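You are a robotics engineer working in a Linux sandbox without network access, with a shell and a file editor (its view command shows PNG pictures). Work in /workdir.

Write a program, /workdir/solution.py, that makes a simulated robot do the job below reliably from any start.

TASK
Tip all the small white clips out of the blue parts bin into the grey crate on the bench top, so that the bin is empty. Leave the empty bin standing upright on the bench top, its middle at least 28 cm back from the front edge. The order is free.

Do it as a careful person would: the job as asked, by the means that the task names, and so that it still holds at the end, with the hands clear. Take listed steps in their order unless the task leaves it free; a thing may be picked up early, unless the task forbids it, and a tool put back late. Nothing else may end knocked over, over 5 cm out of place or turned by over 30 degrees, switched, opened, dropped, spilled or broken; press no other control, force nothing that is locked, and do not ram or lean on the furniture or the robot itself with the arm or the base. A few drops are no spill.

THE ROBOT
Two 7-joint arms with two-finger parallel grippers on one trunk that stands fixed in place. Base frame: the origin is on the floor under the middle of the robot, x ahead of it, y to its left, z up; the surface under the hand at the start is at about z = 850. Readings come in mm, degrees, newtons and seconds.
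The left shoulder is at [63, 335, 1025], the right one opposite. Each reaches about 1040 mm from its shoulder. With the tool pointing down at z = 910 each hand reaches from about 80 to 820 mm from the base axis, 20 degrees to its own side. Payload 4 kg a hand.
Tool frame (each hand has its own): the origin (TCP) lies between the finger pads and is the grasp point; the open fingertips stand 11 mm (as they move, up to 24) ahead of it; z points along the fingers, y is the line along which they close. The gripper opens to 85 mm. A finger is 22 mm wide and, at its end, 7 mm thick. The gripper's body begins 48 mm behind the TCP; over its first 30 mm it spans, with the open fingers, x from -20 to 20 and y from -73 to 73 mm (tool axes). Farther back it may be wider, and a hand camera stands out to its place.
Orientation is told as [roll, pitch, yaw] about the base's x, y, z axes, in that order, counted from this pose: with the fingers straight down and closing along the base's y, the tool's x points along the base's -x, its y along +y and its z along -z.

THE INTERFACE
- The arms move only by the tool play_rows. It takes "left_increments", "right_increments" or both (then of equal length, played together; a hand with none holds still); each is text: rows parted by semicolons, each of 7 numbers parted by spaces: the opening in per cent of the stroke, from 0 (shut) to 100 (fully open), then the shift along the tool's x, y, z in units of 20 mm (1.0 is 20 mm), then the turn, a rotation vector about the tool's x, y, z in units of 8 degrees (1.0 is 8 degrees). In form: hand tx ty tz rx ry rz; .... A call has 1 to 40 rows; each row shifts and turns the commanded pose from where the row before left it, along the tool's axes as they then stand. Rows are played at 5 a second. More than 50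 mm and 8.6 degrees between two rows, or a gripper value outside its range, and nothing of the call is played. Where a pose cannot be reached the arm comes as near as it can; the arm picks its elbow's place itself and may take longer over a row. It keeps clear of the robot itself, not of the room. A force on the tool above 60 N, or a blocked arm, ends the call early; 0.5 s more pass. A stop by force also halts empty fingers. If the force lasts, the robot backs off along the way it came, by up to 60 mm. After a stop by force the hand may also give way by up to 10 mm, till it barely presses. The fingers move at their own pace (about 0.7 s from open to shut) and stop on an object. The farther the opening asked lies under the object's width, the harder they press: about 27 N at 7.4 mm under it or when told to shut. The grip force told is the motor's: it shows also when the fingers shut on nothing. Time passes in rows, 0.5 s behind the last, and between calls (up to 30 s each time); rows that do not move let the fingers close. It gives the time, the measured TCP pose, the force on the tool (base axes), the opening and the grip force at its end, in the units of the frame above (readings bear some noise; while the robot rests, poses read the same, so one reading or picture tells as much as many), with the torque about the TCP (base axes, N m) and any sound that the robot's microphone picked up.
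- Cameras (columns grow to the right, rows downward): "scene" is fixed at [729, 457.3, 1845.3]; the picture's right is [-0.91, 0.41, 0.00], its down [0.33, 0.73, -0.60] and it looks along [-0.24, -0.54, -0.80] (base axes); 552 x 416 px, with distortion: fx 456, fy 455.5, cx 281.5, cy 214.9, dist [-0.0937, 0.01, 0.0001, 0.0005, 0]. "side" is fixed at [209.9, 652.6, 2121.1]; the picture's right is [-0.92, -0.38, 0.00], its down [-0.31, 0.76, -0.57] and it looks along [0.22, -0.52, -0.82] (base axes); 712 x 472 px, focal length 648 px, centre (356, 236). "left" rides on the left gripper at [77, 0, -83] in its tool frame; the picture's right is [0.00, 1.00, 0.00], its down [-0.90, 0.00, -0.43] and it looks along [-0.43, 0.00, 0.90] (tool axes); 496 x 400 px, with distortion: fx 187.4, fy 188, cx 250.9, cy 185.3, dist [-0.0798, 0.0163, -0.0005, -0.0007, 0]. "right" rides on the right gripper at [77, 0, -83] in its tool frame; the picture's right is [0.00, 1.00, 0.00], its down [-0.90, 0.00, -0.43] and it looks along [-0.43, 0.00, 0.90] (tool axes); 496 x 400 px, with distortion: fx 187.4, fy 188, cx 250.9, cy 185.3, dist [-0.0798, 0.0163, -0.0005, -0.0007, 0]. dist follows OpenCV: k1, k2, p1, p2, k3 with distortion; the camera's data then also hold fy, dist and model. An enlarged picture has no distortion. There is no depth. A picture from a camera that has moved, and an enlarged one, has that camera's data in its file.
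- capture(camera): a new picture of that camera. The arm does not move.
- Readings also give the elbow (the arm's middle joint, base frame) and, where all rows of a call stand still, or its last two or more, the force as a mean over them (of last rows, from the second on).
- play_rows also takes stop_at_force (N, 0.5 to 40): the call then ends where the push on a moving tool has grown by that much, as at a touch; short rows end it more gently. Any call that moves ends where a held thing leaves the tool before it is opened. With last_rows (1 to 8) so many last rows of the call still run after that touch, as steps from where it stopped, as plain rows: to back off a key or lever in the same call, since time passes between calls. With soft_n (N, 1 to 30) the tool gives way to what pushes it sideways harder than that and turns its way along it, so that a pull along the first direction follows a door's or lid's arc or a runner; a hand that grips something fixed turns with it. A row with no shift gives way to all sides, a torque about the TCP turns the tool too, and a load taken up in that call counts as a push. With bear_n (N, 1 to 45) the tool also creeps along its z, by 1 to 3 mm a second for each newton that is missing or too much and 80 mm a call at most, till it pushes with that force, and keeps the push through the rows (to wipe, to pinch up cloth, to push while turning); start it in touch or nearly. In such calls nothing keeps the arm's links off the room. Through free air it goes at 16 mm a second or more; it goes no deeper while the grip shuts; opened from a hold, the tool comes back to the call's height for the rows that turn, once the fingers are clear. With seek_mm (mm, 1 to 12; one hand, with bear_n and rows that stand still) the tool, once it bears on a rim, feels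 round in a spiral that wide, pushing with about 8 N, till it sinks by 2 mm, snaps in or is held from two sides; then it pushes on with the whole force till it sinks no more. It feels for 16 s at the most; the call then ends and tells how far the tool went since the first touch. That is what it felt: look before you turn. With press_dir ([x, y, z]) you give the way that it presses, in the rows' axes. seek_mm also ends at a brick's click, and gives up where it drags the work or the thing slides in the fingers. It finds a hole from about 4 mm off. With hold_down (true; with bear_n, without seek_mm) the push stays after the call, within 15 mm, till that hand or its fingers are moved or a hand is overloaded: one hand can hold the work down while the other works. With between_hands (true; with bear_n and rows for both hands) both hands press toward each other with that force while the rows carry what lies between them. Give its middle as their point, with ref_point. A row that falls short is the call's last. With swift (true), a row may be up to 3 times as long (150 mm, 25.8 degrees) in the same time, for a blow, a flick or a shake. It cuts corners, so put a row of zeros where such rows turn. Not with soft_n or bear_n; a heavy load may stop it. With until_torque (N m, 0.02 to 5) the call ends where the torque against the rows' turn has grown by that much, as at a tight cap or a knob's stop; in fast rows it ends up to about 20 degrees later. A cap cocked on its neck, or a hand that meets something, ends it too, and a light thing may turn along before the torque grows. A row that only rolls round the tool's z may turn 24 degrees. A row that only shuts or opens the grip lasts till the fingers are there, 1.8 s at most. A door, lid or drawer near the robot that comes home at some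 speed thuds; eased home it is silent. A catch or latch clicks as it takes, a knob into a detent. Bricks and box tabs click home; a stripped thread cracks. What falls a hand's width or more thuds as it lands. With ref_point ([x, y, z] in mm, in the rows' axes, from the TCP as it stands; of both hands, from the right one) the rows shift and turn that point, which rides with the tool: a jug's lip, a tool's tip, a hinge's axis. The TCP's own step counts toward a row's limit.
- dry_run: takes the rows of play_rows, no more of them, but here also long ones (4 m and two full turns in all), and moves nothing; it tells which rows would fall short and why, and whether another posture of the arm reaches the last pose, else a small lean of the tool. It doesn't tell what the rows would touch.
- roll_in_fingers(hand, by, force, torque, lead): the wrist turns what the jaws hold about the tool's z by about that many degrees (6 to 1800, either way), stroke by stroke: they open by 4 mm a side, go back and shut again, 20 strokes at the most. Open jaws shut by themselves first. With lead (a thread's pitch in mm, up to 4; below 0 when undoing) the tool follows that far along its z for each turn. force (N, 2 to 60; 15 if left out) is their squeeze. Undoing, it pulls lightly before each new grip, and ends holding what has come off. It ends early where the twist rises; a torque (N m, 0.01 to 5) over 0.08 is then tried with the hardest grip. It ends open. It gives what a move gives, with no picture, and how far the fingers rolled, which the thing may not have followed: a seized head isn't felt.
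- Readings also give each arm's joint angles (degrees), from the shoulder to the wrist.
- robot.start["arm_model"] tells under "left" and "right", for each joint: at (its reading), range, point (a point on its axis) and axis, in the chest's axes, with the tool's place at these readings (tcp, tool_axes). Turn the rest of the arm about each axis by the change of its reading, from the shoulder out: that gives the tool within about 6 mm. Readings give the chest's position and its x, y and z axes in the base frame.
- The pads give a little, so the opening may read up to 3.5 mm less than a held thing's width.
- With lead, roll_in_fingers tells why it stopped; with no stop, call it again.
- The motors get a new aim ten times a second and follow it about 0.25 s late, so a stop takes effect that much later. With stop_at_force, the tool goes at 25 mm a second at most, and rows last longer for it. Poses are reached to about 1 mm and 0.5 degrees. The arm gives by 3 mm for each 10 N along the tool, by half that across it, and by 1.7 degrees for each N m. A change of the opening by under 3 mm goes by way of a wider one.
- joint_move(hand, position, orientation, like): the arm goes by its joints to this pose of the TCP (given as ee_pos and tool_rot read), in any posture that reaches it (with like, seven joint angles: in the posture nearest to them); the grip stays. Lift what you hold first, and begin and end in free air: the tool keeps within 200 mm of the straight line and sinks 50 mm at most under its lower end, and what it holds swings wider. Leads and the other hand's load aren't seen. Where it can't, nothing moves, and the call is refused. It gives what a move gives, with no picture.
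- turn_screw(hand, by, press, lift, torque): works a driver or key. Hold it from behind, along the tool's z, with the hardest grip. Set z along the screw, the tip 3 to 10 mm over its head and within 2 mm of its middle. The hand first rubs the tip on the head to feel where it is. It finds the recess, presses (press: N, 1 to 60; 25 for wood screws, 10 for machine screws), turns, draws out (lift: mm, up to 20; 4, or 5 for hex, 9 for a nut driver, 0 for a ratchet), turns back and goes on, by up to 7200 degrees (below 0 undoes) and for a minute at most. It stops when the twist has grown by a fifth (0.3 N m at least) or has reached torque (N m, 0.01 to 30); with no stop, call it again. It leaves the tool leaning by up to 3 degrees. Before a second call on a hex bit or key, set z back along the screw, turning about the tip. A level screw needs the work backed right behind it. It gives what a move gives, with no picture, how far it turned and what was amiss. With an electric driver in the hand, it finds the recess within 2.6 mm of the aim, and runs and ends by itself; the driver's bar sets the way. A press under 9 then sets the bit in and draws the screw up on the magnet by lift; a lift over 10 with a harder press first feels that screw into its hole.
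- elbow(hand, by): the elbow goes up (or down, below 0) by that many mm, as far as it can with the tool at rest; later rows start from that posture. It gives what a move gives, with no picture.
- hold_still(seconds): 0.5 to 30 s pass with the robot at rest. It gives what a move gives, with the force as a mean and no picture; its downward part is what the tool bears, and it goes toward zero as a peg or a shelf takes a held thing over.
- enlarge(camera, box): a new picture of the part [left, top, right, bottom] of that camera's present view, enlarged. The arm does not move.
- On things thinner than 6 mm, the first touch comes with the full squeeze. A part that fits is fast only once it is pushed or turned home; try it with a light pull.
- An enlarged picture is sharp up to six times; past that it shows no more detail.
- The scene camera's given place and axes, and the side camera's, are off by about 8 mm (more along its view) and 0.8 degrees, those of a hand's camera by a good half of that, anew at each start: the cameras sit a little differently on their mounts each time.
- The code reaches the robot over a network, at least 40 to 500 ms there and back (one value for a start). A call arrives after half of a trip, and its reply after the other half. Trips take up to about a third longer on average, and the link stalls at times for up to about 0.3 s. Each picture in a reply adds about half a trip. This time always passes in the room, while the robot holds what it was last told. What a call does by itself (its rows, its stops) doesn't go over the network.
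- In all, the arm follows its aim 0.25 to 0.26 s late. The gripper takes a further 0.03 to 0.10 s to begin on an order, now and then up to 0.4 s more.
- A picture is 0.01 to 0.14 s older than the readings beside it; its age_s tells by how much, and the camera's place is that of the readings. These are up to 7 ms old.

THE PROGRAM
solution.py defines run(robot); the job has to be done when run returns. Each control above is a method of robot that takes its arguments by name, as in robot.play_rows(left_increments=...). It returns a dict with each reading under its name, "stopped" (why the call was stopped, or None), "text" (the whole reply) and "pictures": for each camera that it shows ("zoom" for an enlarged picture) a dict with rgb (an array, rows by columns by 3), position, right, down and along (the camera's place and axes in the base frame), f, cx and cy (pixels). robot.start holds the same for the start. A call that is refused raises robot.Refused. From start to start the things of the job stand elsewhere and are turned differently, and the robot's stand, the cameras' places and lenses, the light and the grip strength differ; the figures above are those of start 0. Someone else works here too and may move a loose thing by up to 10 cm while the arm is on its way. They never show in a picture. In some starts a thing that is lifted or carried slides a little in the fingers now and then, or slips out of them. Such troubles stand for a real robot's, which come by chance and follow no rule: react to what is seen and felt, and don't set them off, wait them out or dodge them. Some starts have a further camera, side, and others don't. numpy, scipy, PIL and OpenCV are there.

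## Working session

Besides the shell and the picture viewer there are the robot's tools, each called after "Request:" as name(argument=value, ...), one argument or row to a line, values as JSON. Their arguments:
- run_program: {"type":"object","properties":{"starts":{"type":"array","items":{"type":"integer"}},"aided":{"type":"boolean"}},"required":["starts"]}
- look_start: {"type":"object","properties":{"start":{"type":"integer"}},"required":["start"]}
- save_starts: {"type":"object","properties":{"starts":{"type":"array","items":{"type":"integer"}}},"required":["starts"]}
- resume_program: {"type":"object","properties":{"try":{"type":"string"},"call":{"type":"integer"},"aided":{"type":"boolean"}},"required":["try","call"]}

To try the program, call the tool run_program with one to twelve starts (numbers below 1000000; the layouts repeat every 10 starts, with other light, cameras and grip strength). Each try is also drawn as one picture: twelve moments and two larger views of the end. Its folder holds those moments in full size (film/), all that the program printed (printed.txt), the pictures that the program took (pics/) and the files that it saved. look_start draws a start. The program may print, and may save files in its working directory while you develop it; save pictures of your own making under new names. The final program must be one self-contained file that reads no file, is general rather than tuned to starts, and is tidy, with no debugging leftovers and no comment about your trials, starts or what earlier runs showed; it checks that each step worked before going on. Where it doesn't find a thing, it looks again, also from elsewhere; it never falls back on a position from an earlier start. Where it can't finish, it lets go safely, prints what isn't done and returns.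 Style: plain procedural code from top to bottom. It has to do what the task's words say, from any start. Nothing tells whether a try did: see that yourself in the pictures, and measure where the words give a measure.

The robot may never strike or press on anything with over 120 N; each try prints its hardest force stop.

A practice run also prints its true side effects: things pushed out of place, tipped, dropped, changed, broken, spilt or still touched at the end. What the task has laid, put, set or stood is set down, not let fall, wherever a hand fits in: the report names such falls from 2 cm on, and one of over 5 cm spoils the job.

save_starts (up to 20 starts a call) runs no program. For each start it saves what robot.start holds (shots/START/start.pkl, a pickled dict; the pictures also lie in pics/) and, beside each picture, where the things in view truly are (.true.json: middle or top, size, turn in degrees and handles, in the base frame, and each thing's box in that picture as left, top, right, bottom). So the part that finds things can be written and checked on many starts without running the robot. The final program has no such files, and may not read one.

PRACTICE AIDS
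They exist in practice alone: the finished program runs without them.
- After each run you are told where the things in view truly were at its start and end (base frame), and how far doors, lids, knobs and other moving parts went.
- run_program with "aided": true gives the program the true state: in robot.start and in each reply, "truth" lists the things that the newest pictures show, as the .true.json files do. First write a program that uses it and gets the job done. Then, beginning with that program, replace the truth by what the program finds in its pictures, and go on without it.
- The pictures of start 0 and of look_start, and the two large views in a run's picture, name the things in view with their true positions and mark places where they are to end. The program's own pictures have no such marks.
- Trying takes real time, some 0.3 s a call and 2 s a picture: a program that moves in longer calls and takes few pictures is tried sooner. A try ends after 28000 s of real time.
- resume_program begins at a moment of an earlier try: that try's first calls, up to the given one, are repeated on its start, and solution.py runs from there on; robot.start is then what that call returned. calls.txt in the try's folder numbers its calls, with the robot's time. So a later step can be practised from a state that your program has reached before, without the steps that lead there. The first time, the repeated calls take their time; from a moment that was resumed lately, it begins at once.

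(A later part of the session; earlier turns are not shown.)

Request:
run_program(
  starts=[1,2,3,4,5,6,7,8,9,10],
  aided=true,
)

```text
start 1: the program ran to its end; ended at 67 s after 25 calls; force stops 0; side effects: none; picture: runs/004_start1/film.png
truly, at the start (base frame, mm): clips bin middle [589.0, 259.0, 912.0], turned 79.0 degrees; grey crate middle [654.0, -187.0, 910.0], turned 82.0 degrees; white trim clip middle [675.0, 180.0, 861.0], turned 48.0 degrees; white trim clip middle [668.0, 215.0, 861.0], turned -134.0 degrees; white trim clip middle [638.0, 187.0, 861.0], turned -37.0 degrees; white trim clip middle [635.0, 226.0, 861.0], turned 73.0 degrees; white trim clip middle [657.0, 195.0, 861.0], turned -170.0 degrees; white trim clip middle [677.0, 258.0, 861.0], turned 178.0 degrees; white trim clip middle [609.0, 208.0, 861.0], turned -156.0 degrees; white trim clip middle [642.0, 252.0, 861.0], turned -112.0 degrees; white trim clip middle [661.0, 233.0, 861.0], turned -34.0 degrees; checking bench top [770.0, 70.0, 850.0], turned -90.0 degrees
truly, at the end (base frame, mm): clips bin middle [637.0, 245.0, 912.0], turned 79.0 degrees; grey crate middle [654.0, -187.0, 910.0], turned 82.0 degrees; white trim clip middle [716.0, -329.0, 861.0], turned 23.0 degrees; white trim clip middle [693.0, -171.0, 861.0], turned -72.0 degrees; white trim clip middle [638.0, -270.0, 865.0], turned 144.0 degrees; white trim clip middle [695.0, -117.0, 865.0], turned 135.0 degrees; white trim clip middle [624.0, -153.0, 861.0], turned -126.0 degrees; white trim clip middle [692.0, -214.0, 861.0], turned 105.0 degrees; white trim clip middle [583.0, -251.0, 861.0], turned 100.0 degrees; white trim clip middle [612.0, -110.0, 861.0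], turned -141.0 degrees; white trim clip middle [617.0, -233.0, 861.0], turned 4.0 degrees; checking bench top [770.0, 70.0, 850.0], turned -90.0 degrees; marker pen middle [900.0, 300.0, 859.0], turned -10.0 degrees; batch card middle [620.0, 540.0, 850.0], turned -86.0 degrees; ink pad middle [870.0, 420.0, 858.0], turned -90.0 degrees; black colour chip middle [890.0, 164.0, 1309.0], turned -92.0 degrees
el [-13. -71.  37.] h [ 96. -72.  74.] [[654.0, -187.0]] Fz -3.8 w 2.9 18.5 [-12.  24. -42.  91.  27.  53. -27.]  
seg1 31.4 bin [ 577.  107. 1049.] tilt 21 rel [-12. -72.  37.] h [ 96. -71.  73.] [[654.0, -187.0]] Fz -4.3 w 2.9 19.0 [ -6.  30. -49.  69.  14.  68. -30.]  
seg2 34.1 bin [ 563.  -40. 1110.] tilt 42 rel [-12. -71.  37.] h [ 96. -72.  74.] [[654.0, -187.0]] Fz -2.3 w 2.9 19.0 [  2.  37. -52.  53.   3.  70. -37.]  
seg3 36.9 bin [ 560. -168. 1094.] tilt 62 rel [-12. -72.  36.] h [ 96. -72.  74.] [[654.0, -187.0]] Fz -4.3 w 2.9 18.7 [  4.  48. -58.  53.  -4.  56. -38.]  
seg4 38.8 bin [ 560. -251. 1084.] tilt 81 rel [-12. -72.  35.] h [ 96. -72.  71.] [[654.0, -187.0]] Fz -3.3 w 3.2 18.9 [  2.  60. -69.  60. -13.  38. -28.]  
seg5 41.5 bin [ 574. -224. 1072.] tilt 101 rel [-12. -72.  35.] h [ 97. -72.  72.] [[654.0, -187.0]] Fz -4.4 w 3.2 18.9 [ -8.  81. -88.  70. -17.  30. -12.]  
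seg6 44.1 bin [ 588. -189. 1093.] tilt 121 rel [-12. -72.  36.] h [ 96. -73.  72.] [[654.0, -187.0]] Fz -4.0 w 3.2 18.9 [ -10.   99. -101.   72.  -21.   34.    0.]  ['heard:thud, thud, thud, thud']
seg7 46.6 bin [ 567. -236. 1075.] tilt 90 rel [-11. -72.  35.] h [ 97. -72.  72.] [[654.0, -187.0]] Fz -3.4 w 3.2 18.1 [ -4.  70. -79.  66. -16.  33. -19.]  
seg8 49.2 bin [ 561. -141. 1096.] tilt 57 rel [-12. -72.  36.] h [ 97. -71.  73.] [[654.0, -187.0]] Fz -2.7 w 2.9 18.7 [  4.  45. -56.  53.  -2.  59. -39.]  
seg9 53.3 bin [ 577.  106. 1050.] tilt 22 rel [-12. -72.  36.] h [ 96. -72.  73.] [[654.0, -187.0]] Fz -3.3 w 2.9 19.0 [ -6.  30. -48.  69.  12.  68. -30.]  
seg10 56.3 bin [590. 257. 931.] tilt 2 rel [-13. -72.  37.] h [ 96. -71.  74.] [[654.0, -187.0]] Fz -3.1 w 2.9 18.6 [-10.  27. -39.  97.  30.  45. -30.]  
seg11 57.7 bin [590. 257. 935.] tilt 2 rel [-12. -72.  37.] h [ 96. -72.  73.] [[654.0, -187.0]] Fz -3.3 w 2.9 19.1 [-10.  27. -39.  97.  30.  45. -30.]  
down 60.8 bin [588. 257. 913.] tilt 1 rel [-12. -72.  36.] h [ 96. -72.  72.] [[654.0, -187.0]] Fz -1.1 w 2.9 18.9 [ -8.  28. -37.  99.  32.  42. -32.] stopped in row 11 (left hand): the force on the tool changed by as much as was asked; the commanded pose now lies on the row's line, as far along as the tool got 
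off 64.3 bin [588. 257. 912.] tilt 0 rel [-48. -69. 125.] h [ 61. -69. 161.] [[654.0, -187.0]] Fz -0.3 w 42.9 0.0 [-13.  23. -42.  87.  23.  57. -22.]  
clips 9 [[-132.0, -81.0], [21.0, -36.0], [-84.0, 4.0], [75.0, -31.0], [29.0, 34.0], [-21.0, -41.0], [-73.0, 61.0], [70.0, 52.0], [-51.0, 30.0]]

start 2: the program ran to its end; ended at 54 s after 25 calls; force stops 0; side effects: none; picture: runs/004_start2/film.png
truly, at the start (base frame, mm): clips bin middle [650.0, 209.0, 912.0], turned 111.0 degrees; grey crate middle [625.0, -182.0, 910.0], turned 130.0 degrees; white trim clip middle [765.0, 186.0, 861.0], turned 80.0 degrees; white trim clip middle [740.0, 212.0, 861.0], turned -103.0 degrees; white trim clip middle [730.0, 173.0, 861.0], turned -5.0 degrees; white trim clip middle [706.0, 205.0, 861.0], turned 104.0 degrees; white trim clip middle [741.0, 190.0, 861.0], turned -139.0 degrees; white trim clip middle [725.0, 254.0, 861.0], turned -151.0 degrees; white trim clip middle [694.0, 175.0, 861.0], turned -124.0 degrees; white trim clip middle [699.0, 231.0, 861.0], turned -81.0 degrees; white trim clip middle [725.0, 224.0, 861.0], turned -2.0 degrees; checking bench top [770.0, 70.0, 850.0], turned -90.0 degrees
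truly, at the end (base frame, mm): clips bin middle [650.0, 208.0, 912.0], turned 111.0 degrees; grey crate middle [625.0, -182.0, 910.0], turned 130.0 degrees; white trim clip middle [655.0, -37.0, 865.0], turned -42.0 degrees; white trim clip middle [721.0, -157.0, 865.0], turned 32.0 degrees; white trim clip middle [669.0, -177.0, 865.0], turned 3.0 degrees; white trim clip middle [639.0, -197.0, 861.0], turned 9.0 degrees; white trim clip middle [726.0, -182.0, 861.0], turned -54.0 degrees; white trim clip middle [576.0, -132.0, 865.0], turned 170.0 degrees; white trim clip middle [554.0, -148.0, 861.0], turned -128.0 degrees; white trim clip middle [608.0, -146.0, 865.0], turned -140.0 degrees; white trim clip middle [743.0, -159.0, 861.0], turned -125.0 degrees; checking bench top [770.0, 70.0, 850.0], turned -90.0 degrees; marker pen middle [900.0, 300.0, 859.0], turned -10.0 degrees; batch card middle [620.0, 540.0, 850.0], turned -86.0 degrees; black colour chip middle [890.0, 164.0, 1309.0], turned -92.0 degrees; blue colour chip middle [890.0, 242.0, 1309.0], turned -93.0 degrees
625.0, -182.0]] Fz -3.5 w 3.1 29.8 [-50.  38. -82.  92.  11.  51.  46.]  
seg1 23.9 bin [ 615.   82. 1070.] tilt 22 rel [ -34. -114.   39.] h [ -34. -229.   41.] [[625.0, -182.0]] Fz -4.0 w 3.1 30.0 [-29.  38. -75.  74.   3.  64.  24.]  
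seg2 26.3 bin [ 597.  -41. 1116.] tilt 42 rel [ -33. -114.   40.] h [ -34. -229.   42.] [[625.0, -182.0]] Fz -3.5 w 2.7 29.5 [ -8.  45. -68.  50.  -3.  74.   5.]  
seg3 28.0 bin [ 582. -150. 1119.] tilt 62 rel [ -33. -114.   39.] h [ -34. -229.   41.] [[625.0, -182.0]] Fz -3.5 w 2.7 29.6 [  2.  53. -66.  41. -10.  68.  -6.]  
seg4 29.7 bin [ 584. -220. 1075.] tilt 81 rel [ -33. -115.   37.] h [ -33. -229.   37.] [[625.0, -182.0]] Fz -2.8 w 2.7 30.0 [  1.  65. -73.  48. -16.  53.  -5.]  
seg5 32.0 bin [ 615. -191. 1037.] tilt 101 rel [ -32. -115.   38.] h [ -33. -230.   37.] [[625.0, -182.0]] Fz -3.7 w 3.3 30.2 [ -7.  80. -81.  55. -25.  48.   3.]  
seg6 34.3 bin [ 642. -163. 1040.] tilt 121 rel [ -33. -115.   37.] h [ -32. -229.   37.] [[625.0, -182.0]] Fz -2.9 w 3.3 29.4 [ -8.  92. -86.  49. -32.  55.   3.]  
seg7 36.8 bin [ 600. -207. 1048.] tilt 91 rel [ -33. -114.   38.] h [ -32. -229.   37.] [[625.0, -182.0]] Fz -3.7 w 3.3 30.2 [ -4.  73. -77.  53. -21.  49.  -0.]  
seg8 39.4 bin [ 584. -123. 1125.] tilt 57 rel [ -33. -115.   40.] h [ -34. -229.   40.] [[625.0, -182.0]] Fz -3.0 w 3.0 29.3 [  1.  51. -66.  42.  -8.  71.  -4.]  
seg9 42.5 bin [ 618.   80. 1070.] tilt 22 rel [ -33. -115.   40.] h [ -34. -229.   42.] [[625.0, -182.0]] Fz -2.9 w 3.1 29.4 [-27.  38. -73.  73.   2.  65.  25.]  
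seg10 45.6 bin [649. 208. 950.] tilt 2 rel [ -33. -114.   40.] h [ -34. -229.   42.] [[625.0, -182.0]] Fz -3.2 w 3.1 29.6 [-48.  43. -75. 102.  14.  39.  47.]  
seg11 46.6 bin [649. 208. 933.] tilt 2 rel [ -34. -115.   40.] h [ -35. -229.   42.] [[625.0, -182.0]] Fz -3.1 w 3.1 29.4 [-48.  45. -74. 104.  15.  36.  48.]  
down 49.5 bin [650. 208. 913.] tilt 0 rel [ -33. -114.   38.] h [ -33. -229.   38.] [[625.0, -182.0]] Fz -1.9 w 3.0 29.0 [-46.  45. -71. 106.  17.  32.  48.] stopped in row 11 (left hand): the force on the tool changed by as much as was asked; the commanded pose now lies on the row's line, as far along as the tool got 
off 52.3 bin [650. 208. 912.] tilt 0 rel [ -95. -115.  116.] h [ -94. -230.  113.] [[625.0, -182.0]] Fz 0.3 w 42.7 0.1 [-50.  39. -79.  96.  11.  48.  47.]  
clips 9 [[92.0, -116.0], [-43.0, -90.0], [-24.0, -37.0], [-20.0, -1.0], [-65.0, -77.0], [70.0, 5.0], [72.0, 33.0], [39.0, -10.0], [-58.0, -105.0]]

start 3: the program ran to its end; ended at 50 s after 25 calls; force stops 0; side effects: none; picture: runs/004_start3/film.png
truly, at the start (base frame, mm): clips bin middle [589.0, 166.0, 912.0], turned 105.0 degrees; grey crate middle [582.0, -233.0, 910.0], turned 10.0 degrees; white trim clip middle [701.0, 132.0, 861.0], turned 74.0 degrees; white trim clip middle [679.0, 161.0, 861.0], turned -108.0 degrees; white trim clip middle [665.0, 123.0, 861.0], turned -11.0 degrees; white trim clip middle [645.0, 157.0, 861.0], turned 98.0 degrees; white trim clip middle [678.0, 138.0, 861.0], turned -144.0 degrees; white trim clip middle [668.0, 204.0, 861.0], turned -156.0 degrees; white trim clip middle [629.0, 128.0, 861.0], turned -130.0 degrees; white trim clip middle [640.0, 183.0, 861.0], turned -86.0 degrees; white trim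 clip middle [665.0, 174.0, 861.0], turned -8.0 degrees; checking bench top [770.0, 70.0, 850.0], turned -90.0 degrees
truly, at the end (base frame, mm): clips bin middle [589.0, 167.0, 912.0], turned 105.0 degrees; grey crate middle [582.0, -233.0, 910.0], turned 10.0 degrees; white trim clip middle [535.0, -187.0, 861.0], turned -135.0 degrees; white trim clip middle [716.0, -149.0, 861.0], turned -122.0 degrees; white trim clip middle [701.0, -177.0, 861.0], turned -84.0 degrees; white trim clip middle [663.0, -232.0, 861.0], turned 18.0 degrees; white trim clip middle [537.0, -312.0, 861.0], turned 154.0 degrees; white trim clip middle [597.0, -160.0, 861.0], turned 48.0 degrees; white trim clip middle [582.0, -314.0, 861.0], turned 160.0 degrees; white trim clip middle [569.0, -164.0, 865.0], turned 113.0 degrees; white trim clip middle [561.0, -196.0, 861.0], turned -127.0 degrees; checking bench top [770.0, 70.0, 850.0], turned -90.0 degrees
[[582.0, -233.0]] Fz -4.6 w 2.8 35.8 [ 11.  23. -20.  85.   8.  72.  43.]  
seg1 22.5 bin [ 563.   29. 1047.] tilt 22 rel [   0. -114.   31.] h [   1. -229.   33.] [[582.0, -233.0]] Fz -3.4 w 2.8 35.8 [ 13.  29. -25.  63.  -8.  87.  37.]  
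seg2 24.7 bin [ 547.  -94. 1123.] tilt 41 rel [   1. -115.   31.] h [   0. -229.   32.] [[582.0, -233.0]] Fz -4.2 w 3.2 35.7 [ 16.  35. -30.  47. -21.  90.  28.]  
seg3 26.5 bin [ 529. -203. 1134.] tilt 61 rel [   0. -115.   30.] h [   0. -229.   32.] [[582.0, -233.0]] Fz -3.0 w 3.2 35.7 [ 13.  38. -37.  55. -36.  73.  32.]  
seg4 28.0 bin [ 518. -272. 1088.] tilt 81 rel [  -0. -115.   30.] h [  -0. -229.   30.] [[582.0, -233.0]] Fz -4.0 w 3.2 36.2 [  6.  48. -50.  73. -53.  53.  57.]  
seg5 30.2 bin [ 532. -235. 1056.] tilt 101 rel [  -0. -115.   29.] h [  -1. -229.   29.] [[582.0, -233.0]] Fz -3.4 w 3.2 35.3 [ -8.  67. -64.  88. -65.  48.  88.]  
seg6 32.4 bin [ 541. -198. 1074.] tilt 121 rel [   0. -115.   29.] h [  -0. -229.   28.] [[582.0, -233.0]] Fz -3.0 w 3.2 35.4 [-12.  83. -69.  88. -66.  60. 100.]  
seg7 34.6 bin [ 529. -251. 1073.] tilt 91 rel [   1. -115.   29.] h [  -0. -229.   28.] [[582.0, -233.0]] Fz -3.2 w 3.2 35.8 [ -4.  57. -59.  83. -60.  48.  74.]  
seg8 36.8 bin [ 533. -179. 1142.] tilt 56 rel [   0. -115.   30.] h [  -0. -229.   31.] [[582.0, -233.0]] Fz -3.4 w 3.2 35.2 [ 14.  38. -36.  49. -31.  80.  27.]  
seg9 40.0 bin [ 564.   28. 1047.] tilt 22 rel [  -0. -114.   31.] h [   0. -229.   32.] [[582.0, -233.0]] Fz -3.9 w 2.8 35.7 [ 13.  29. -26.  63.  -7.  87.  37.]  
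seg10 42.6 bin [588. 167. 933.] tilt 2 rel [   0. -114.   31.] h [   1. -229.   33.] [[582.0, -233.0]] Fz -3.8 w 2.8 35.8 [ 11.  26. -21.  90.  10.  65.  42.]  
seg11 43.4 bin [587. 164. 933.] tilt 2 rel [   1. -115.   31.] h [   1. -229.   32.] [[582.0, -233.0]] Fz -3.0 w 2.8 35.4 [ 11.  26. -20.  90.  10.  66.  41.]  
down 46.1 bin [589. 167. 913.] tilt 0 rel [   0. -114.   28.] h [   1. -229.   28.] [[582.0, -233.0]] Fz -1.3 w 2.8 35.7 [ 12.  27. -20.  93.  11.  61.  40.] stopped in row 11 (left hand): the force on the tool changed by as much as was asked; the commanded pose now lies on the row's line, as far along as the tool got 
off 48.8 bin [589. 167. 912.] tilt 0 rel [  -1. -116.  128.] h [  -1. -231.  126.] [[582.0, -233.0]] Fz -0.2 w 42.6 0.0 [ 10.  23. -21.  81.   8.  78.  43.]  
clips 9 [[-38.0, 53.0], [147.0, 59.0], [127.0, 34.0], [80.0, -13.0], [-58.0, -70.0], [27.0, 69.0], [-14.0, -80.0], [-1.0, 70.0], [-14.0, 40.0]]

start 4: the program ran to its end; ended at 57 s after 25 calls; force stops 0; side effects: none; picture: runs/004_start4/film.png
truly, at the start (base frame, mm): clips bin middle [665.0, 194.0, 912.0], turned 90.0 degrees; grey crate middle [611.0, -146.0, 910.0], turned -109.0 degrees; white trim clip middle [764.0, 132.0, 861.0], turned 59.0 degrees; white trim clip middle [750.0, 165.0, 861.0], turned -124.0 degrees; white trim clip middle [727.0, 132.0, 861.0], turned -26.0 degrees; white trim clip middle [716.0, 170.0, 861.0], turned 83.0 degrees; white trim clip middle [744.0, 144.0, 861.0], turned -160.0 degrees; white trim clip middle [752.0, 209.0, 861.0], turned -172.0 degrees; white trim clip middle [694.0, 147.0, 861.0], turned -145.0 degrees; white trim clip middle [718.0, 197.0, 861.0], turned -102.0 degrees; white trim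 clip middle [740.0, 181.0, 861.0], turned -23.0 degrees; checking bench top [770.0, 20.0, 850.0], turned -90.0 degrees
truly, at the end (base frame, mm): clips bin middle [663.0, 194.0, 912.0], turned 90.0 degrees; grey crate middle [611.0, -146.0, 910.0], turned -109.0 degrees; white trim clip middle [635.0, 25.0, 861.0], turned 23.0 degrees; white trim clip middle [598.0, -180.0, 865.0], turned -79.0 degrees; white trim clip middle [625.0, -100.0, 861.0], turned 118.0 degrees; white trim clip middle [564.0, -187.0, 861.0], turned 88.0 degrees; white trim clip middle [709.0, -155.0, 861.0], turned -59.0 degrees; white trim clip middle [701.0, -146.0, 861.0], turned 87.0 degrees; white trim clip middle [646.0, -33.0, 861.0], turned -104.0 degrees; white trim clip middle [761.0, -63.0, 861.0], turned -118.0 degrees; white trim clip middle [660.0, -222.0, 861.0], turned -159.0 degrees; checking bench top [770.0, 20.0, 850.0], turned -90.0 degrees; marker pen middle [900.0, 250.0, 859.0], turned -10.0 degrees; black colour chip middle [890.0, 114.0, 1309.0], turned -92.0 degrees; blue colour chip middle [890.0, 192.0, 1309.0], turned -93.0 degrees; white colour chip middle [890.0, 36.0, 1309.0], turned -91.0 degrees
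t 2 rel [-13. -72.  36.] h [ 96. -72.  72.] [[611.0, -146.0]] Fz -3.6 w 2.7 33.9 [ 17.  33. -11.  60.  16.  70. -29.]  
seg1 29.1 bin [ 617.   71. 1068.] tilt 21 rel [-13. -72.  36.] h [ 96. -72.  72.] [[611.0, -146.0]] Fz -4.3 w 2.7 33.5 [ 15.  32. -19.  54.   0.  74. -28.]  
seg2 31.2 bin [ 569.  -36. 1112.] tilt 41 rel [-12. -72.  36.] h [ 96. -71.  73.] [[611.0, -146.0]] Fz -3.2 w 2.7 33.2 [ 11.  33. -27.  51. -15.  73. -28.]  
seg3 32.8 bin [ 527. -132. 1090.] tilt 62 rel [-12. -71.  36.] h [ 95. -71.  72.] [[611.0, -146.0]] Fz -3.4 w 2.7 33.8 [  4.  39. -40.  62. -30.  60. -20.]  
seg4 34.5 bin [ 506. -193. 1084.] tilt 81 rel [-12. -72.  34.] h [ 96. -72.  71.] [[611.0, -146.0]] Fz -3.4 w 3.0 34.0 [  0.  51. -50.  66. -42.  54.  -8.]  
seg5 36.7 bin [ 525. -160. 1070.] tilt 101 rel [-12. -72.  35.] h [ 96. -73.  71.] [[611.0, -146.0]] Fz -3.4 w 3.0 33.7 [ -6.  68. -58.  63. -49.  64.   3.]  
seg6 39.0 bin [ 545. -130. 1093.] tilt 121 rel [-12. -72.  34.] h [ 96. -72.  71.] [[611.0, -146.0]] Fz -2.9 w 3.0 33.6 [-10.  80. -63.  62. -56.  70.   6.]  ['heard:thud, thud, thud, thud']
seg7 41.3 bin [ 513. -174. 1076.] tilt 91 rel [-12. -72.  35.] h [ 96. -73.  71.] [[611.0, -146.0]] Fz -3.1 w 3.0 33.5 [ -5.  59. -55.  66. -47.  58.   0.]  
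seg8 43.4 bin [ 537. -113. 1091.] tilt 57 rel [-12. -72.  36.] h [ 96. -72.  72.] [[611.0, -146.0]] Fz -3.1 w 2.9 33.4 [  6.  37. -36.  60. -27.  62. -23.]  
seg9 46.0 bin [ 617.   72. 1073.] tilt 22 rel [-13. -72.  36.] h [ 96. -71.  72.] [[611.0, -146.0]] Fz -2.9 w 2.9 33.3 [ 14.  32. -19.  54.  -0.  74. -28.]  
seg10 49.1 bin [666. 190. 951.] tilt 2 rel [-12. -71.  36.] h [ 96. -72.  72.] [[611.0, -146.0]] Fz -2.8 w 2.9 33.6 [ 17.  35. -10.  72.  17.  56. -32.]  
seg11 50.1 bin [667. 193. 935.] tilt 1 rel [-12. -72.  36.] h [ 96. -71.  73.] [[611.0, -146.0]] Fz -2.8 w 2.9 33.7 [ 18.  36. -10.  73.  18.  54. -33.]  
down 53.0 bin [663. 194. 913.] tilt 0 rel [-13. -72.  34.] h [ 96. -72.  72.] [[611.0, -146.0]] Fz -0.8 w 2.9 33.8 [ 18.  37.  -9.  76.  19.  51. -34.] stopped in row 11 (left hand): the force on the tool changed by as much as was asked; the commanded pose now lies on the row's line, as far along as the tool got 
off 55.8 bin [663. 194. 912.] tilt 0 rel [-49. -72. 126.] h [ 60. -72. 162.] [[611.0, -146.0]] Fz 0.0 w 42.8 0.0 [ 17.  34. -10.  64.  16.  65. -29.]  
clips 9 [[-169.0, -33.0], [36.0, -1.0], [-48.0, -2.0], [54.0, -31.0], [-23.0, 96.0], [-29.0, 85.0], [-118.0, -4.0], [-127.0, 115.0], [56.0, 71.0]]

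start 5: the program ran to its end; ended at 51 s after 25 calls; force stops 0; side effects: none; picture: runs/004_start5/film.png
truly, at the start (base frame, mm): clips bin middle [554.0, 171.0, 912.0], turned -65.0 degrees; grey crate middle [569.0, -229.0, 910.0], turned 99.0 degrees; white trim clip middle [438.0, 186.0, 861.0], turned -97.0 degrees; white trim clip middle [464.0, 162.0, 861.0], turned 81.0 degrees; white trim clip middle [472.0, 201.0, 861.0], turned 178.0 degrees; white trim clip middle [498.0, 171.0, 861.0], turned -72.0 degrees; white trim clip middle [462.0, 184.0, 861.0], turned 45.0 degrees; white trim clip middle [482.0, 121.0, 861.0], turned 33.0 degrees; white trim clip middle [508.0, 201.0, 861.0], turned 59.0 degrees; white trim clip middle [507.0, 146.0, 861.0], turned 103.0 degrees; white trim clip middle [480.0, 151.0, 861.0], turned -179.0 degrees; checking bench top [770.0, 20.0, 850.0], turned -90.0 degrees
truly, at the end (base frame, mm): clips bin middle [555.0, 170.0, 912.0], turned -65.0 degrees; grey crate middle [569.0, -229.0, 910.0], turned 99.0 degrees; white trim clip middle [505.0, -183.0, 861.0], turned -63.0 degrees; white trim clip middle [526.0, -378.0, 861.0], turned 56.0 degrees; white trim clip middle [443.0, -181.0, 861.0], turned -46.0 degrees; white trim clip middle [571.0, -257.0, 865.0], turned 24.0 degrees; white trim clip middle [450.0, -245.0, 865.0], turned -48.0 degrees; white trim clip middle [457.0, -209.0, 865.0], turned -121.0 degrees; white trim clip middle [552.0, -207.0, 861.0], turned 9.0 degrees; white trim clip middle [436.0, -158.0, 861.0], turned -86.0 degrees; white trim clip middle [616.0, -166.0, 861.0], turned -138.0 degrees; checking bench top [770.0, 20.0, 850.0], turned -90.0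 degrees; marker pen middle [900.0, 250.0, 859.0], turned -10.0 degrees; black colour chip middle [890.0, 114.0, 1309.0], turned -92.0 degrees; ink pad middle [870.0, 370.0, 858.0], turned -90.0 degrees; white colour chip middle [890.0, 36.0, 1309.0], turned -91.0 degrees
.  65.  12.  75. 124.]  
seg0 18.7 bin [555. 169. 997.] tilt 2 rel [-1. 71. 29.] h [114.  72.  27.] [[569.0, -229.0]] Fz -4.5 w 2.6 23.9 [ 15.  39. -19.  56.  12.  87. 124.]  
seg1 21.2 bin [ 595.   74. 1068.] tilt 21 rel [ 0. 72. 29.] h [115.  72.  28.] [[569.0, -229.0]] Fz -3.9 w 2.6 23.7 [ 24.  34. -18.  53.  17.  76. 112.]  
seg2 23.5 bin [ 622.  -18. 1127.] tilt 41 rel [-1. 72. 29.] h [114.  72.  27.] [[569.0, -229.0]] Fz -2.4 w 3.4 24.0 [ 38.  30. -12.  54.  30.  64.  95.]  
seg3 25.0 bin [ 634. -112. 1121.] tilt 62 rel [-0. 72. 29.] h [114.  72.  27.] [[569.0, -229.0]] Fz -3.4 w 3.4 23.8 [58. 34.  3. 64. 55. 50. 62.]  
seg4 27.1 bin [ 626. -185. 1102.] tilt 80 rel [ 0. 72. 27.] h [115.  72.  26.] [[569.0, -229.0]] Fz -3.6 w 3.4 23.4 [76. 46. 20. 65. 77. 51. 29.]  
seg5 29.4 bin [ 582. -183. 1069.] tilt 101 rel [ 0. 72. 28.] h [114.  71.  25.] [[569.0, -229.0]] Fz -3.4 w 3.4 23.7 [87. 59. 31. 74. 91. 66. -0.]  ['heard:thud, thud, thud, thud']
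seg6 31.8 bin [ 542. -183. 1100.] tilt 121 rel [ 1. 72. 28.] h [114.  72.  26.] [[569.0, -229.0]] Fz -3.4 w 3.4 23.8 [ 92.  69.  38.  75.  96.  80. -12.]  ['heard:thud, thud']
seg7 34.0 bin [ 605. -183. 1093.] tilt 91 rel [ 0. 72. 27.] h [115.  72.  26.] [[569.0, -229.0]] Fz -3.3 w 3.4 23.8 [83. 51. 27. 72. 87. 57. 12.]  
seg8 36.7 bin [ 632.  -89. 1131.] tilt 56 rel [ 0. 72. 29.] h [115.  72.  27.] [[569.0, -229.0]] Fz -4.1 w 3.4 23.7 [53. 32. -0. 61. 47. 52. 73.]  
seg9 39.5 bin [ 594.   75. 1068.] tilt 21 rel [-0. 72. 29.] h [114.  72.  27.] [[569.0, -229.0]] Fz -4.1 w 2.7 24.2 [ 24.  33. -17.  53.  16.  76. 113.]  
seg10 42.6 bin [556. 169. 939.] tilt 2 rel [-1. 72. 29.] h [114.  72.  27.] [[569.0, -229.0]] Fz -2.5 w 2.7 23.5 [ 14.  41. -19.  64.  13.  77. 124.]  
seg11 43.5 bin [554. 169. 935.] tilt 2 rel [ 0. 72. 29.] h [115.  72.  28.] [[569.0, -229.0]] Fz -3.0 w 2.7 23.4 [ 14.  41. -19.  64.  13.  77. 124.]  
down 46.5 bin [555. 171. 913.] tilt 1 rel [-1. 72. 28.] h [114.  71.  27.] [[569.0, -229.0]] Fz -1.2 w 2.7 23.5 [ 14.  42. -19.  66.  13.  74. 123.] stopped in row 11 (left hand): the force on the tool changed by as much as was asked; the commanded pose now lies on the row's line, as far along as the tool got 
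off 49.8 bin [555. 170. 912.] tilt 0 rel [ -1.  72. 127.] h [114.  72. 124.] [[569.0, -229.0]] Fz -1.4 w 43.0 0.0 [ 14.  39. -20.  54.  12.  89. 125.]  
clips 9 [[55.0, 56.0], [-140.0, 66.0], [67.0, 117.0], [-28.0, 2.0], [3.0, 120.0], [37.0, 107.0], [24.0, 13.0], [91.0, 120.0], [55.0, -56.0]]

start 6: the program ran to its end; ended at 60 s after 25 calls; force stops 0; side effects: none; picture: runs/004_start6/film.png
truly, at the start (base frame, mm): clips bin middle [564.0, 142.0, 912.0], turned -83.0 degrees; grey crate middle [650.0, -230.0, 910.0], turned -90.0 degrees; white trim clip middle [458.0, 191.0, 861.0], turned -114.0 degrees; white trim clip middle [476.0, 160.0, 861.0], turned 64.0 degrees; white trim clip middle [495.0, 195.0, 861.0], turned 161.0 degrees; white trim clip middle [510.0, 159.0, 861.0], turned -90.0 degrees; white trim clip middle [480.0, 182.0, 861.0], turned 28.0 degrees; white trim clip middle [480.0, 116.0, 861.0], turned 16.0 degrees; white trim clip middle [529.0, 185.0, 861.0], turned 42.0 degrees; white trim clip middle [512.0, 132.0, 861.0], turned 85.0 degrees; white trim clip middle [488.0, 145.0, 861.0], turned 164.0 degrees; checking bench top [720.0, 20.0, 850.0], turned -90.0 degrees
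truly, at the end (base frame, mm): clips bin middle [562.0, 141.0, 912.0], turned -83.0 degrees; grey crate middle [650.0, -230.0, 910.0], turned -90.0 degrees; white trim clip middle [620.0, -141.0, 861.0], turned -160.0 degrees; white trim clip middle [620.0, -166.0, 861.0], turned -123.0 degrees; white trim clip middle [760.0, -114.0, 861.0], turned 122.0 degrees; white trim clip middle [717.0, -158.0, 865.0], turned 87.0 degrees; white trim clip middle [688.0, -274.0, 861.0], turned -109.0 degrees; white trim clip middle [654.0, -223.0, 865.0], turned -12.0 degrees; white trim clip middle [734.0, -187.0, 861.0], turned -51.0 degrees; white trim clip middle [689.0, -244.0, 865.0], turned 82.0 degrees; white trim clip middle [699.0, -200.0, 865.0], turned 15.0 degrees; checking bench top [720.0, 20.0, 850.0], turned -90.0 degrees; marker pen middle [850.0, 250.0, 859.0], turned -10.0 degrees; white colour chip middle [840.0, 36.0, 1309.0], turned -91.0 degrees; black colour chip middle [840.0, 114.0, 1309.0], turned -92.0 degrees; green colour chip middle [840.0, -42.0, 1309.0], turned -90.0 degrees
 [[650.0, -230.0]] Fz -4.3 w 2.8 36.4 [ 38.  39.  25.  52. -16.  92. -25.]  
seg1 27.6 bin [ 602.    1. 1076.] tilt 21 rel [ -1. -72.  30.] h [-115.  -72.   26.] [[650.0, -230.0]] Fz -2.7 w 2.8 36.5 [ 42.  35.  20.  47. -19.  80. -21.]  
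seg2 30.1 bin [ 629. -122. 1125.] tilt 41 rel [ -1. -72.  32.] h [-116.  -72.   28.] [[650.0, -230.0]] Fz -2.5 w 2.8 36.4 [ 40.  34.  13.  49. -31.  66.  -7.]  
seg3 32.4 bin [ 660. -229. 1106.] tilt 60 rel [ -1. -72.  32.] h [-115.  -71.   27.] [[650.0, -230.0]] Fz -2.2 w 3.2 36.6 [ 29.  40.  -5.  55. -50.  49.  23.]  
seg4 34.7 bin [ 689. -287. 1064.] tilt 80 rel [ -1. -72.  31.] h [-116.  -72.   27.] [[650.0, -230.0]] Fz -2.8 w 3.2 36.8 [ 18.  59. -24.  48. -67.  55.  55.]  
seg5 37.6 bin [ 689. -259. 1071.] tilt 100 rel [ -1. -73.  31.] h [-116.  -72.   26.] [[650.0, -230.0]] Fz -3.3 w 3.2 36.0 [ 14.  78. -33.  27. -70.  79.  58.]  ['heard:thud']
seg6 40.0 bin [ 701. -219. 1104.] tilt 120 rel [ -1. -72.  30.] h [-116.  -72.   27.] [[650.0, -230.0]] Fz -3.4 w 3.2 36.7 [ 11.  86. -42.  28. -79.  86.  66.]  ['heard:thud, thud, thud']
seg7 42.7 bin [ 684. -272. 1047.] tilt 90 rel [ -1. -72.  31.] h [-115.  -71.   27.] [[650.0, -230.0]] Fz -3.2 w 3.2 36.6 [ 14.  67. -28.  45. -71.  66.  64.]  
seg8 46.2 bin [ 652. -203. 1114.] tilt 53 rel [ -4. -72.  33.] h [-118.  -72.   20.] [[650.0, -230.0]] Fz -3.4 w 3.2 36.3 [ 32.  37.   0.  54. -45.  52.  14.]  
seg9 49.8 bin [ 599.    1. 1072.] tilt 18 rel [ -4. -72.  33.] h [-118.  -72.   21.] [[650.0, -230.0]] Fz -2.7 w 3.0 36.2 [ 42.  36.  19.  47. -19.  81. -21.]  
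seg10 52.8 bin [560. 138. 941.] tilt 6 rel [ -4. -72.  33.] h [-118.  -72.   20.] [[650.0, -230.0]] Fz -3.4 w 3.0 35.8 [ 38.  40.  24.  63. -16.  79. -24.]  
seg11 53.7 bin [560. 140. 931.] tilt 6 rel [ -4. -71.  33.] h [-118.  -71.   20.] [[650.0, -230.0]] Fz -4.0 w 3.0 36.7 [ 38.  41.  24.  64. -16.  78. -24.]  
down 55.7 bin [561. 142. 922.] tilt 4 rel [ -4. -72.  32.] h [-118.  -71.   20.] [[650.0, -230.0]] Fz -1.4 w 3.0 35.8 [ 39.  41.  24.  66. -15.  76. -24.] stopped in row 6 (left hand): the force on the tool changed by as much as was asked; the commanded pose now lies on the row's line, as far along as the tool got 
off 58.3 bin [562. 141. 912.] tilt 0 rel [ -3. -72. 127.] h [-118.  -72.  124.] [[650.0, -230.0]] Fz 0.1 w 42.9 0.0 [ 37.  39.  24.  54. -15.  90. -25.]  
clips 9 [[-89.0, -30.0], [-64.0, -30.0], [-116.0, 110.0], [-72.0, 67.0], [44.0, 38.0], [-7.0, 4.0], [-43.0, 84.0], [14.0, 39.0], [-30.0, 49.0]]

start 7: the program ran to its end; ended at 60 s after 25 calls; force stops 0; side effects: none; picture: runs/004_start7/film.png
truly, at the start (base frame, mm): clips bin middle [495.0, 234.0, 912.0], turned -114.0 degrees; grey crate middle [584.0, -145.0, 910.0], turned 47.0 degrees; white trim clip middle [429.0, 330.0, 861.0], turned -145.0 degrees; white trim clip middle [428.0, 295.0, 861.0], turned 33.0 degrees; white trim clip middle [463.0, 315.0, 861.0], turned 130.0 degrees; white trim clip middle [458.0, 276.0, 861.0], turned -121.0 degrees; white trim clip middle [443.0, 311.0, 861.0], turned -3.0 degrees; white trim clip middle [410.0, 255.0, 861.0], turned -15.0 degrees; white trim clip middle [487.0, 288.0, 861.0], turned 11.0 degrees; white trim clip middle [445.0, 253.0, 861.0], turned 55.0 degrees; white trim clip middle [431.0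, 275.0, 861.0], turned 133.0 degrees; checking bench top [720.0, 120.0, 850.0], turned -90.0 degrees
truly, at the end (base frame, mm): clips bin middle [492.0, 233.0, 912.0], turned -114.0 degrees; grey crate middle [584.0, -145.0, 910.0], turned 47.0 degrees; white trim clip middle [596.0, -174.0, 861.0], turned 35.0 degrees; white trim clip middle [600.0, -43.0, 861.0], turned -66.0 degrees; white trim clip middle [742.0, -61.0, 861.0], turned -82.0 degrees; white trim clip middle [590.0, -58.0, 861.0], turned -163.0 degrees; white trim clip middle [566.0, -81.0, 865.0], turned -66.0 degrees; white trim clip middle [551.0, -170.0, 861.0], turned 166.0 degrees; white trim clip middle [670.0, -41.0, 861.0], turned -167.0 degrees; white trim clip middle [573.0, -189.0, 865.0], turned 162.0 degrees; white trim clip middle [583.0, -69.0, 861.0], turned 134.0 degrees; checking bench top [720.0, 120.0, 850.0], turned -90.0 degrees
-145.0]] Fz -2.6 w 2.9 27.7 [-12.  26. -53.  81.  20.  84. -17.]  
seg1 27.4 bin [ 527.   86. 1069.] tilt 22 rel [  0. -72.  29.] h [-114.  -73.   26.] [[584.0, -145.0]] Fz -3.9 w 2.9 27.8 [ -5.  34. -57.  62.  12.  85. -18.]  
seg2 29.6 bin [ 557.  -54. 1104.] tilt 42 rel [  0. -72.  28.] h [-114.  -72.   27.] [[584.0, -145.0]] Fz -3.5 w 2.9 27.4 [  3.  45. -61.  45.   6.  82. -19.]  
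seg3 31.8 bin [ 589. -171. 1114.] tilt 62 rel [ -0. -72.  28.] h [-114.  -71.   27.] [[584.0, -145.0]] Fz -3.8 w 2.9 27.8 [  8.  56. -66.  37.  -1.  73. -13.]  
seg4 34.6 bin [ 622. -252. 1093.] tilt 81 rel [ -0. -72.  27.] h [-115.  -72.   25.] [[584.0, -145.0]] Fz -3.0 w 2.9 27.6 [ 10.  70. -74.  33.  -9.  64.   1.]  
seg5 37.5 bin [ 630. -221. 1069.] tilt 101 rel [  0. -72.  27.] h [-115.  -71.   25.] [[584.0, -145.0]] Fz -3.2 w 2.9 27.8 [  0.  86. -88.  45. -15.  60.  19.]  ['heard:thud, thud, thud']
seg6 39.7 bin [ 638. -185. 1115.] tilt 121 rel [ -0. -73.  28.] h [-115.  -72.   25.] [[584.0, -145.0]] Fz -3.4 w 2.9 28.0 [ -2.  96. -98.  47. -23.  64.  29.]  ['heard:thud, thud, thud']
seg7 41.8 bin [ 625. -237. 1081.] tilt 91 rel [  0. -72.  27.] h [-115.  -72.   25.] [[584.0, -145.0]] Fz -3.6 w 2.9 27.6 [  3.  78. -81.  42. -13.  59.  11.]  
seg8 44.8 bin [ 582. -143. 1121.] tilt 57 rel [ -1. -72.  29.] h [-115.  -72.   26.] [[584.0, -145.0]] Fz -4.1 w 2.9 27.5 [  8.  53. -64.  36.   2.  77. -15.]  
seg9 48.2 bin [ 525.   84. 1071.] tilt 22 rel [  0. -72.  29.] h [-114.  -72.   27.] [[584.0, -145.0]] Fz -3.5 w 2.9 27.4 [ -4.  34. -56.  62.  12.  85. -19.]  
seg10 51.2 bin [496. 231. 950.] tilt 2 rel [ -0. -72.  28.] h [-114.  -72.   26.] [[584.0, -145.0]] Fz -3.2 w 2.9 27.4 [-12.  30. -52.  92.  24.  70. -20.]  
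seg11 52.0 bin [494. 234. 935.] tilt 2 rel [ -0. -72.  29.] h [-114.  -72.   27.] [[584.0, -145.0]] Fz -3.0 w 2.9 27.9 [-11.  31. -51.  94.  25.  68. -21.]  
down 54.9 bin [492. 233. 913.] tilt 0 rel [ -0. -72.  28.] h [-114.  -72.   26.] [[584.0, -145.0]] Fz -1.6 w 2.9 27.9 [-10.  32. -49.  97.  27.  64. -23.] stopped in row 11 (left hand): the force on the tool changed by as much as was asked; the commanded pose now lies on the row's line, as far along as the tool got 
off 58.2 bin [492. 233. 912.] tilt 0 rel [ -3. -69. 124.] h [-117.  -69.  121.] [[584.0, -145.0]] Fz 0.3 w 42.7 0.0 [-12.  26. -52.  85.  21.  79. -16.]  
clips 9 [[-13.0, -29.0], [86.0, 58.0], [169.0, -58.0], [68.0, 55.0], [35.0, 57.0], [-41.0, 7.0], [135.0, 8.0], [-40.0, -22.0], [55.0, 53.0]]

start 8: the program ran to its end; ended at 54 s after 25 calls; force stops 0; side effects: none; picture: runs/004_start8/film.png
truly, at the start (base frame, mm): clips bin middle [623.0, 297.0, 912.0], turned -124.0 degrees; grey crate middle [701.0, -79.0, 910.0], turned 78.0 degrees; white trim clip middle [576.0, 404.0, 861.0], turned -155.0 degrees; white trim clip middle [569.0, 369.0, 861.0], turned 22.0 degrees; white trim clip middle [607.0, 382.0, 861.0], turned 120.0 degrees; white trim clip middle [594.0, 345.0, 861.0], turned -131.0 degrees; white trim clip middle [586.0, 383.0, 861.0], turned -14.0 degrees; white trim clip middle [543.0, 333.0, 861.0], turned -26.0 degrees; white trim clip middle [625.0, 352.0, 861.0], turned 1.0 degrees; white trim clip middle [577.0, 324.0, 861.0], turned 44.0 degrees; white trim clip middle [568.0, 349.0, 861.0], turned 123.0 degrees; checking bench top [820.0, 70.0, 850.0], turned -90.0 degrees
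truly, at the end (base frame, mm): clips bin middle [618.0, 298.0, 912.0], turned -124.0 degrees; grey crate middle [701.0, -79.0, 910.0], turned 78.0 degrees; white trim clip middle [712.0, 8.0, 861.0], turned 7.0 degrees; white trim clip middle [600.0, -55.0, 861.0], turned -63.0 degrees; white trim clip middle [679.0, -35.0, 861.0], turned -60.0 degrees; white trim clip middle [655.0, 113.0, 861.0], turned 111.0 degrees; white trim clip middle [682.0, 77.0, 861.0], turned 108.0 degrees; white trim clip middle [753.0, 30.0, 861.0], turned 50.0 degrees; white trim clip middle [731.0, 9.0, 861.0], turned 43.0 degrees; white trim clip middle [642.0, -76.0, 861.0], turned 69.0 degrees; white trim clip middle [774.0, 4.0, 861.0], turned -88.0 degrees; checking bench top [820.0, 70.0, 850.0], turned -90.0 degrees; batch card middle [670.0, 540.0, 850.0], turned -86.0 degrees; rubber stamp middle [790.0, 550.0, 889.0], turned -90.0 degrees; ink pad middle [920.0, 420.0, 858.0], turned -90.0 degrees; marker pen middle [950.0, 300.0, 859.0], turned -10.0 degrees
115.  -71.   32.] [[701.0, -79.0]] Fz -3.9 w 2.6 33.0 [  4.  31. -12.  62.   6.  87.  19.]  
seg1 26.3 bin [ 656.  162. 1061.] tilt 21 rel [ -1. -72.  34.] h [-115.  -72.   32.] [[701.0, -79.0]] Fz -3.8 w 2.6 32.1 [  3.  35. -18.  51.  -7.  86.  18.]  
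seg2 28.6 bin [ 690.   38. 1124.] tilt 42 rel [ -1. -72.  34.] h [-116.  -71.   32.] [[701.0, -79.0]] Fz -3.9 w 2.6 32.5 [  3.  41. -25.  38. -19.  85.  17.]  
seg3 30.2 bin [ 721.  -68. 1107.] tilt 61 rel [ -1. -72.  35.] h [-116.  -71.   32.] [[701.0, -79.0]] Fz -3.8 w 3.2 32.2 [  0.  47. -34.  47. -31.  66.  28.]  
seg4 32.1 bin [ 750. -139. 1065.] tilt 80 rel [ -1. -72.  34.] h [-116.  -71.   31.] [[701.0, -79.0]] Fz -3.5 w 3.2 32.4 [ -3.  62. -48.  51. -43.  54.  50.]  
seg5 34.4 bin [ 745.  -97. 1070.] tilt 101 rel [ -1. -72.  33.] h [-116.  -71.   31.] [[701.0, -79.0]] Fz -3.0 w 3.2 32.5 [-14.  76. -62.  58. -50.  58.  70.]  ['heard:thud']
seg6 36.6 bin [ 747.  -58. 1105.] tilt 121 rel [ -1. -72.  33.] h [-115.  -71.   30.] [[701.0, -79.0]] Fz -3.1 w 3.2 32.8 [-16.  87. -71.  57. -56.  67.  80.]  ['heard:thud, thud, thud']
seg7 39.0 bin [ 747. -118. 1052.] tilt 90 rel [ -1. -72.  34.] h [-116.  -72.   31.] [[701.0, -79.0]] Fz -3.0 w 3.2 32.8 [-10.  70. -56.  57. -46.  54.  62.]  
seg8 41.3 bin [ 707.  -42. 1110.] tilt 51 rel [ -8. -71.  36.] h [-121.  -72.   18.] [[701.0, -79.0]] Fz -4.6 w 3.2 32.4 [  0.  45. -33.  46. -28.  69.  24.]  
seg9 44.3 bin [ 652.  163. 1060.] tilt 17 rel [ -8. -72.  36.] h [-121.  -72.   17.] [[701.0, -79.0]] Fz -2.9 w 3.0 32.7 [  3.  36. -19.  50.  -7.  88.  18.]  
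seg10 47.4 bin [615. 300. 944.] tilt 8 rel [ -7. -71.  36.] h [-121.  -72.   17.] [[701.0, -79.0]] Fz -2.6 w 3.0 32.7 [  3.  34. -12.  73.   7.  74.  18.]  
seg11 48.3 bin [616. 299. 929.] tilt 8 rel [ -7. -71.  36.] h [-120.  -72.   18.] [[701.0, -79.0]] Fz -1.6 w 3.0 32.7 [  3.  34. -12.  75.   7.  71.  18.]  
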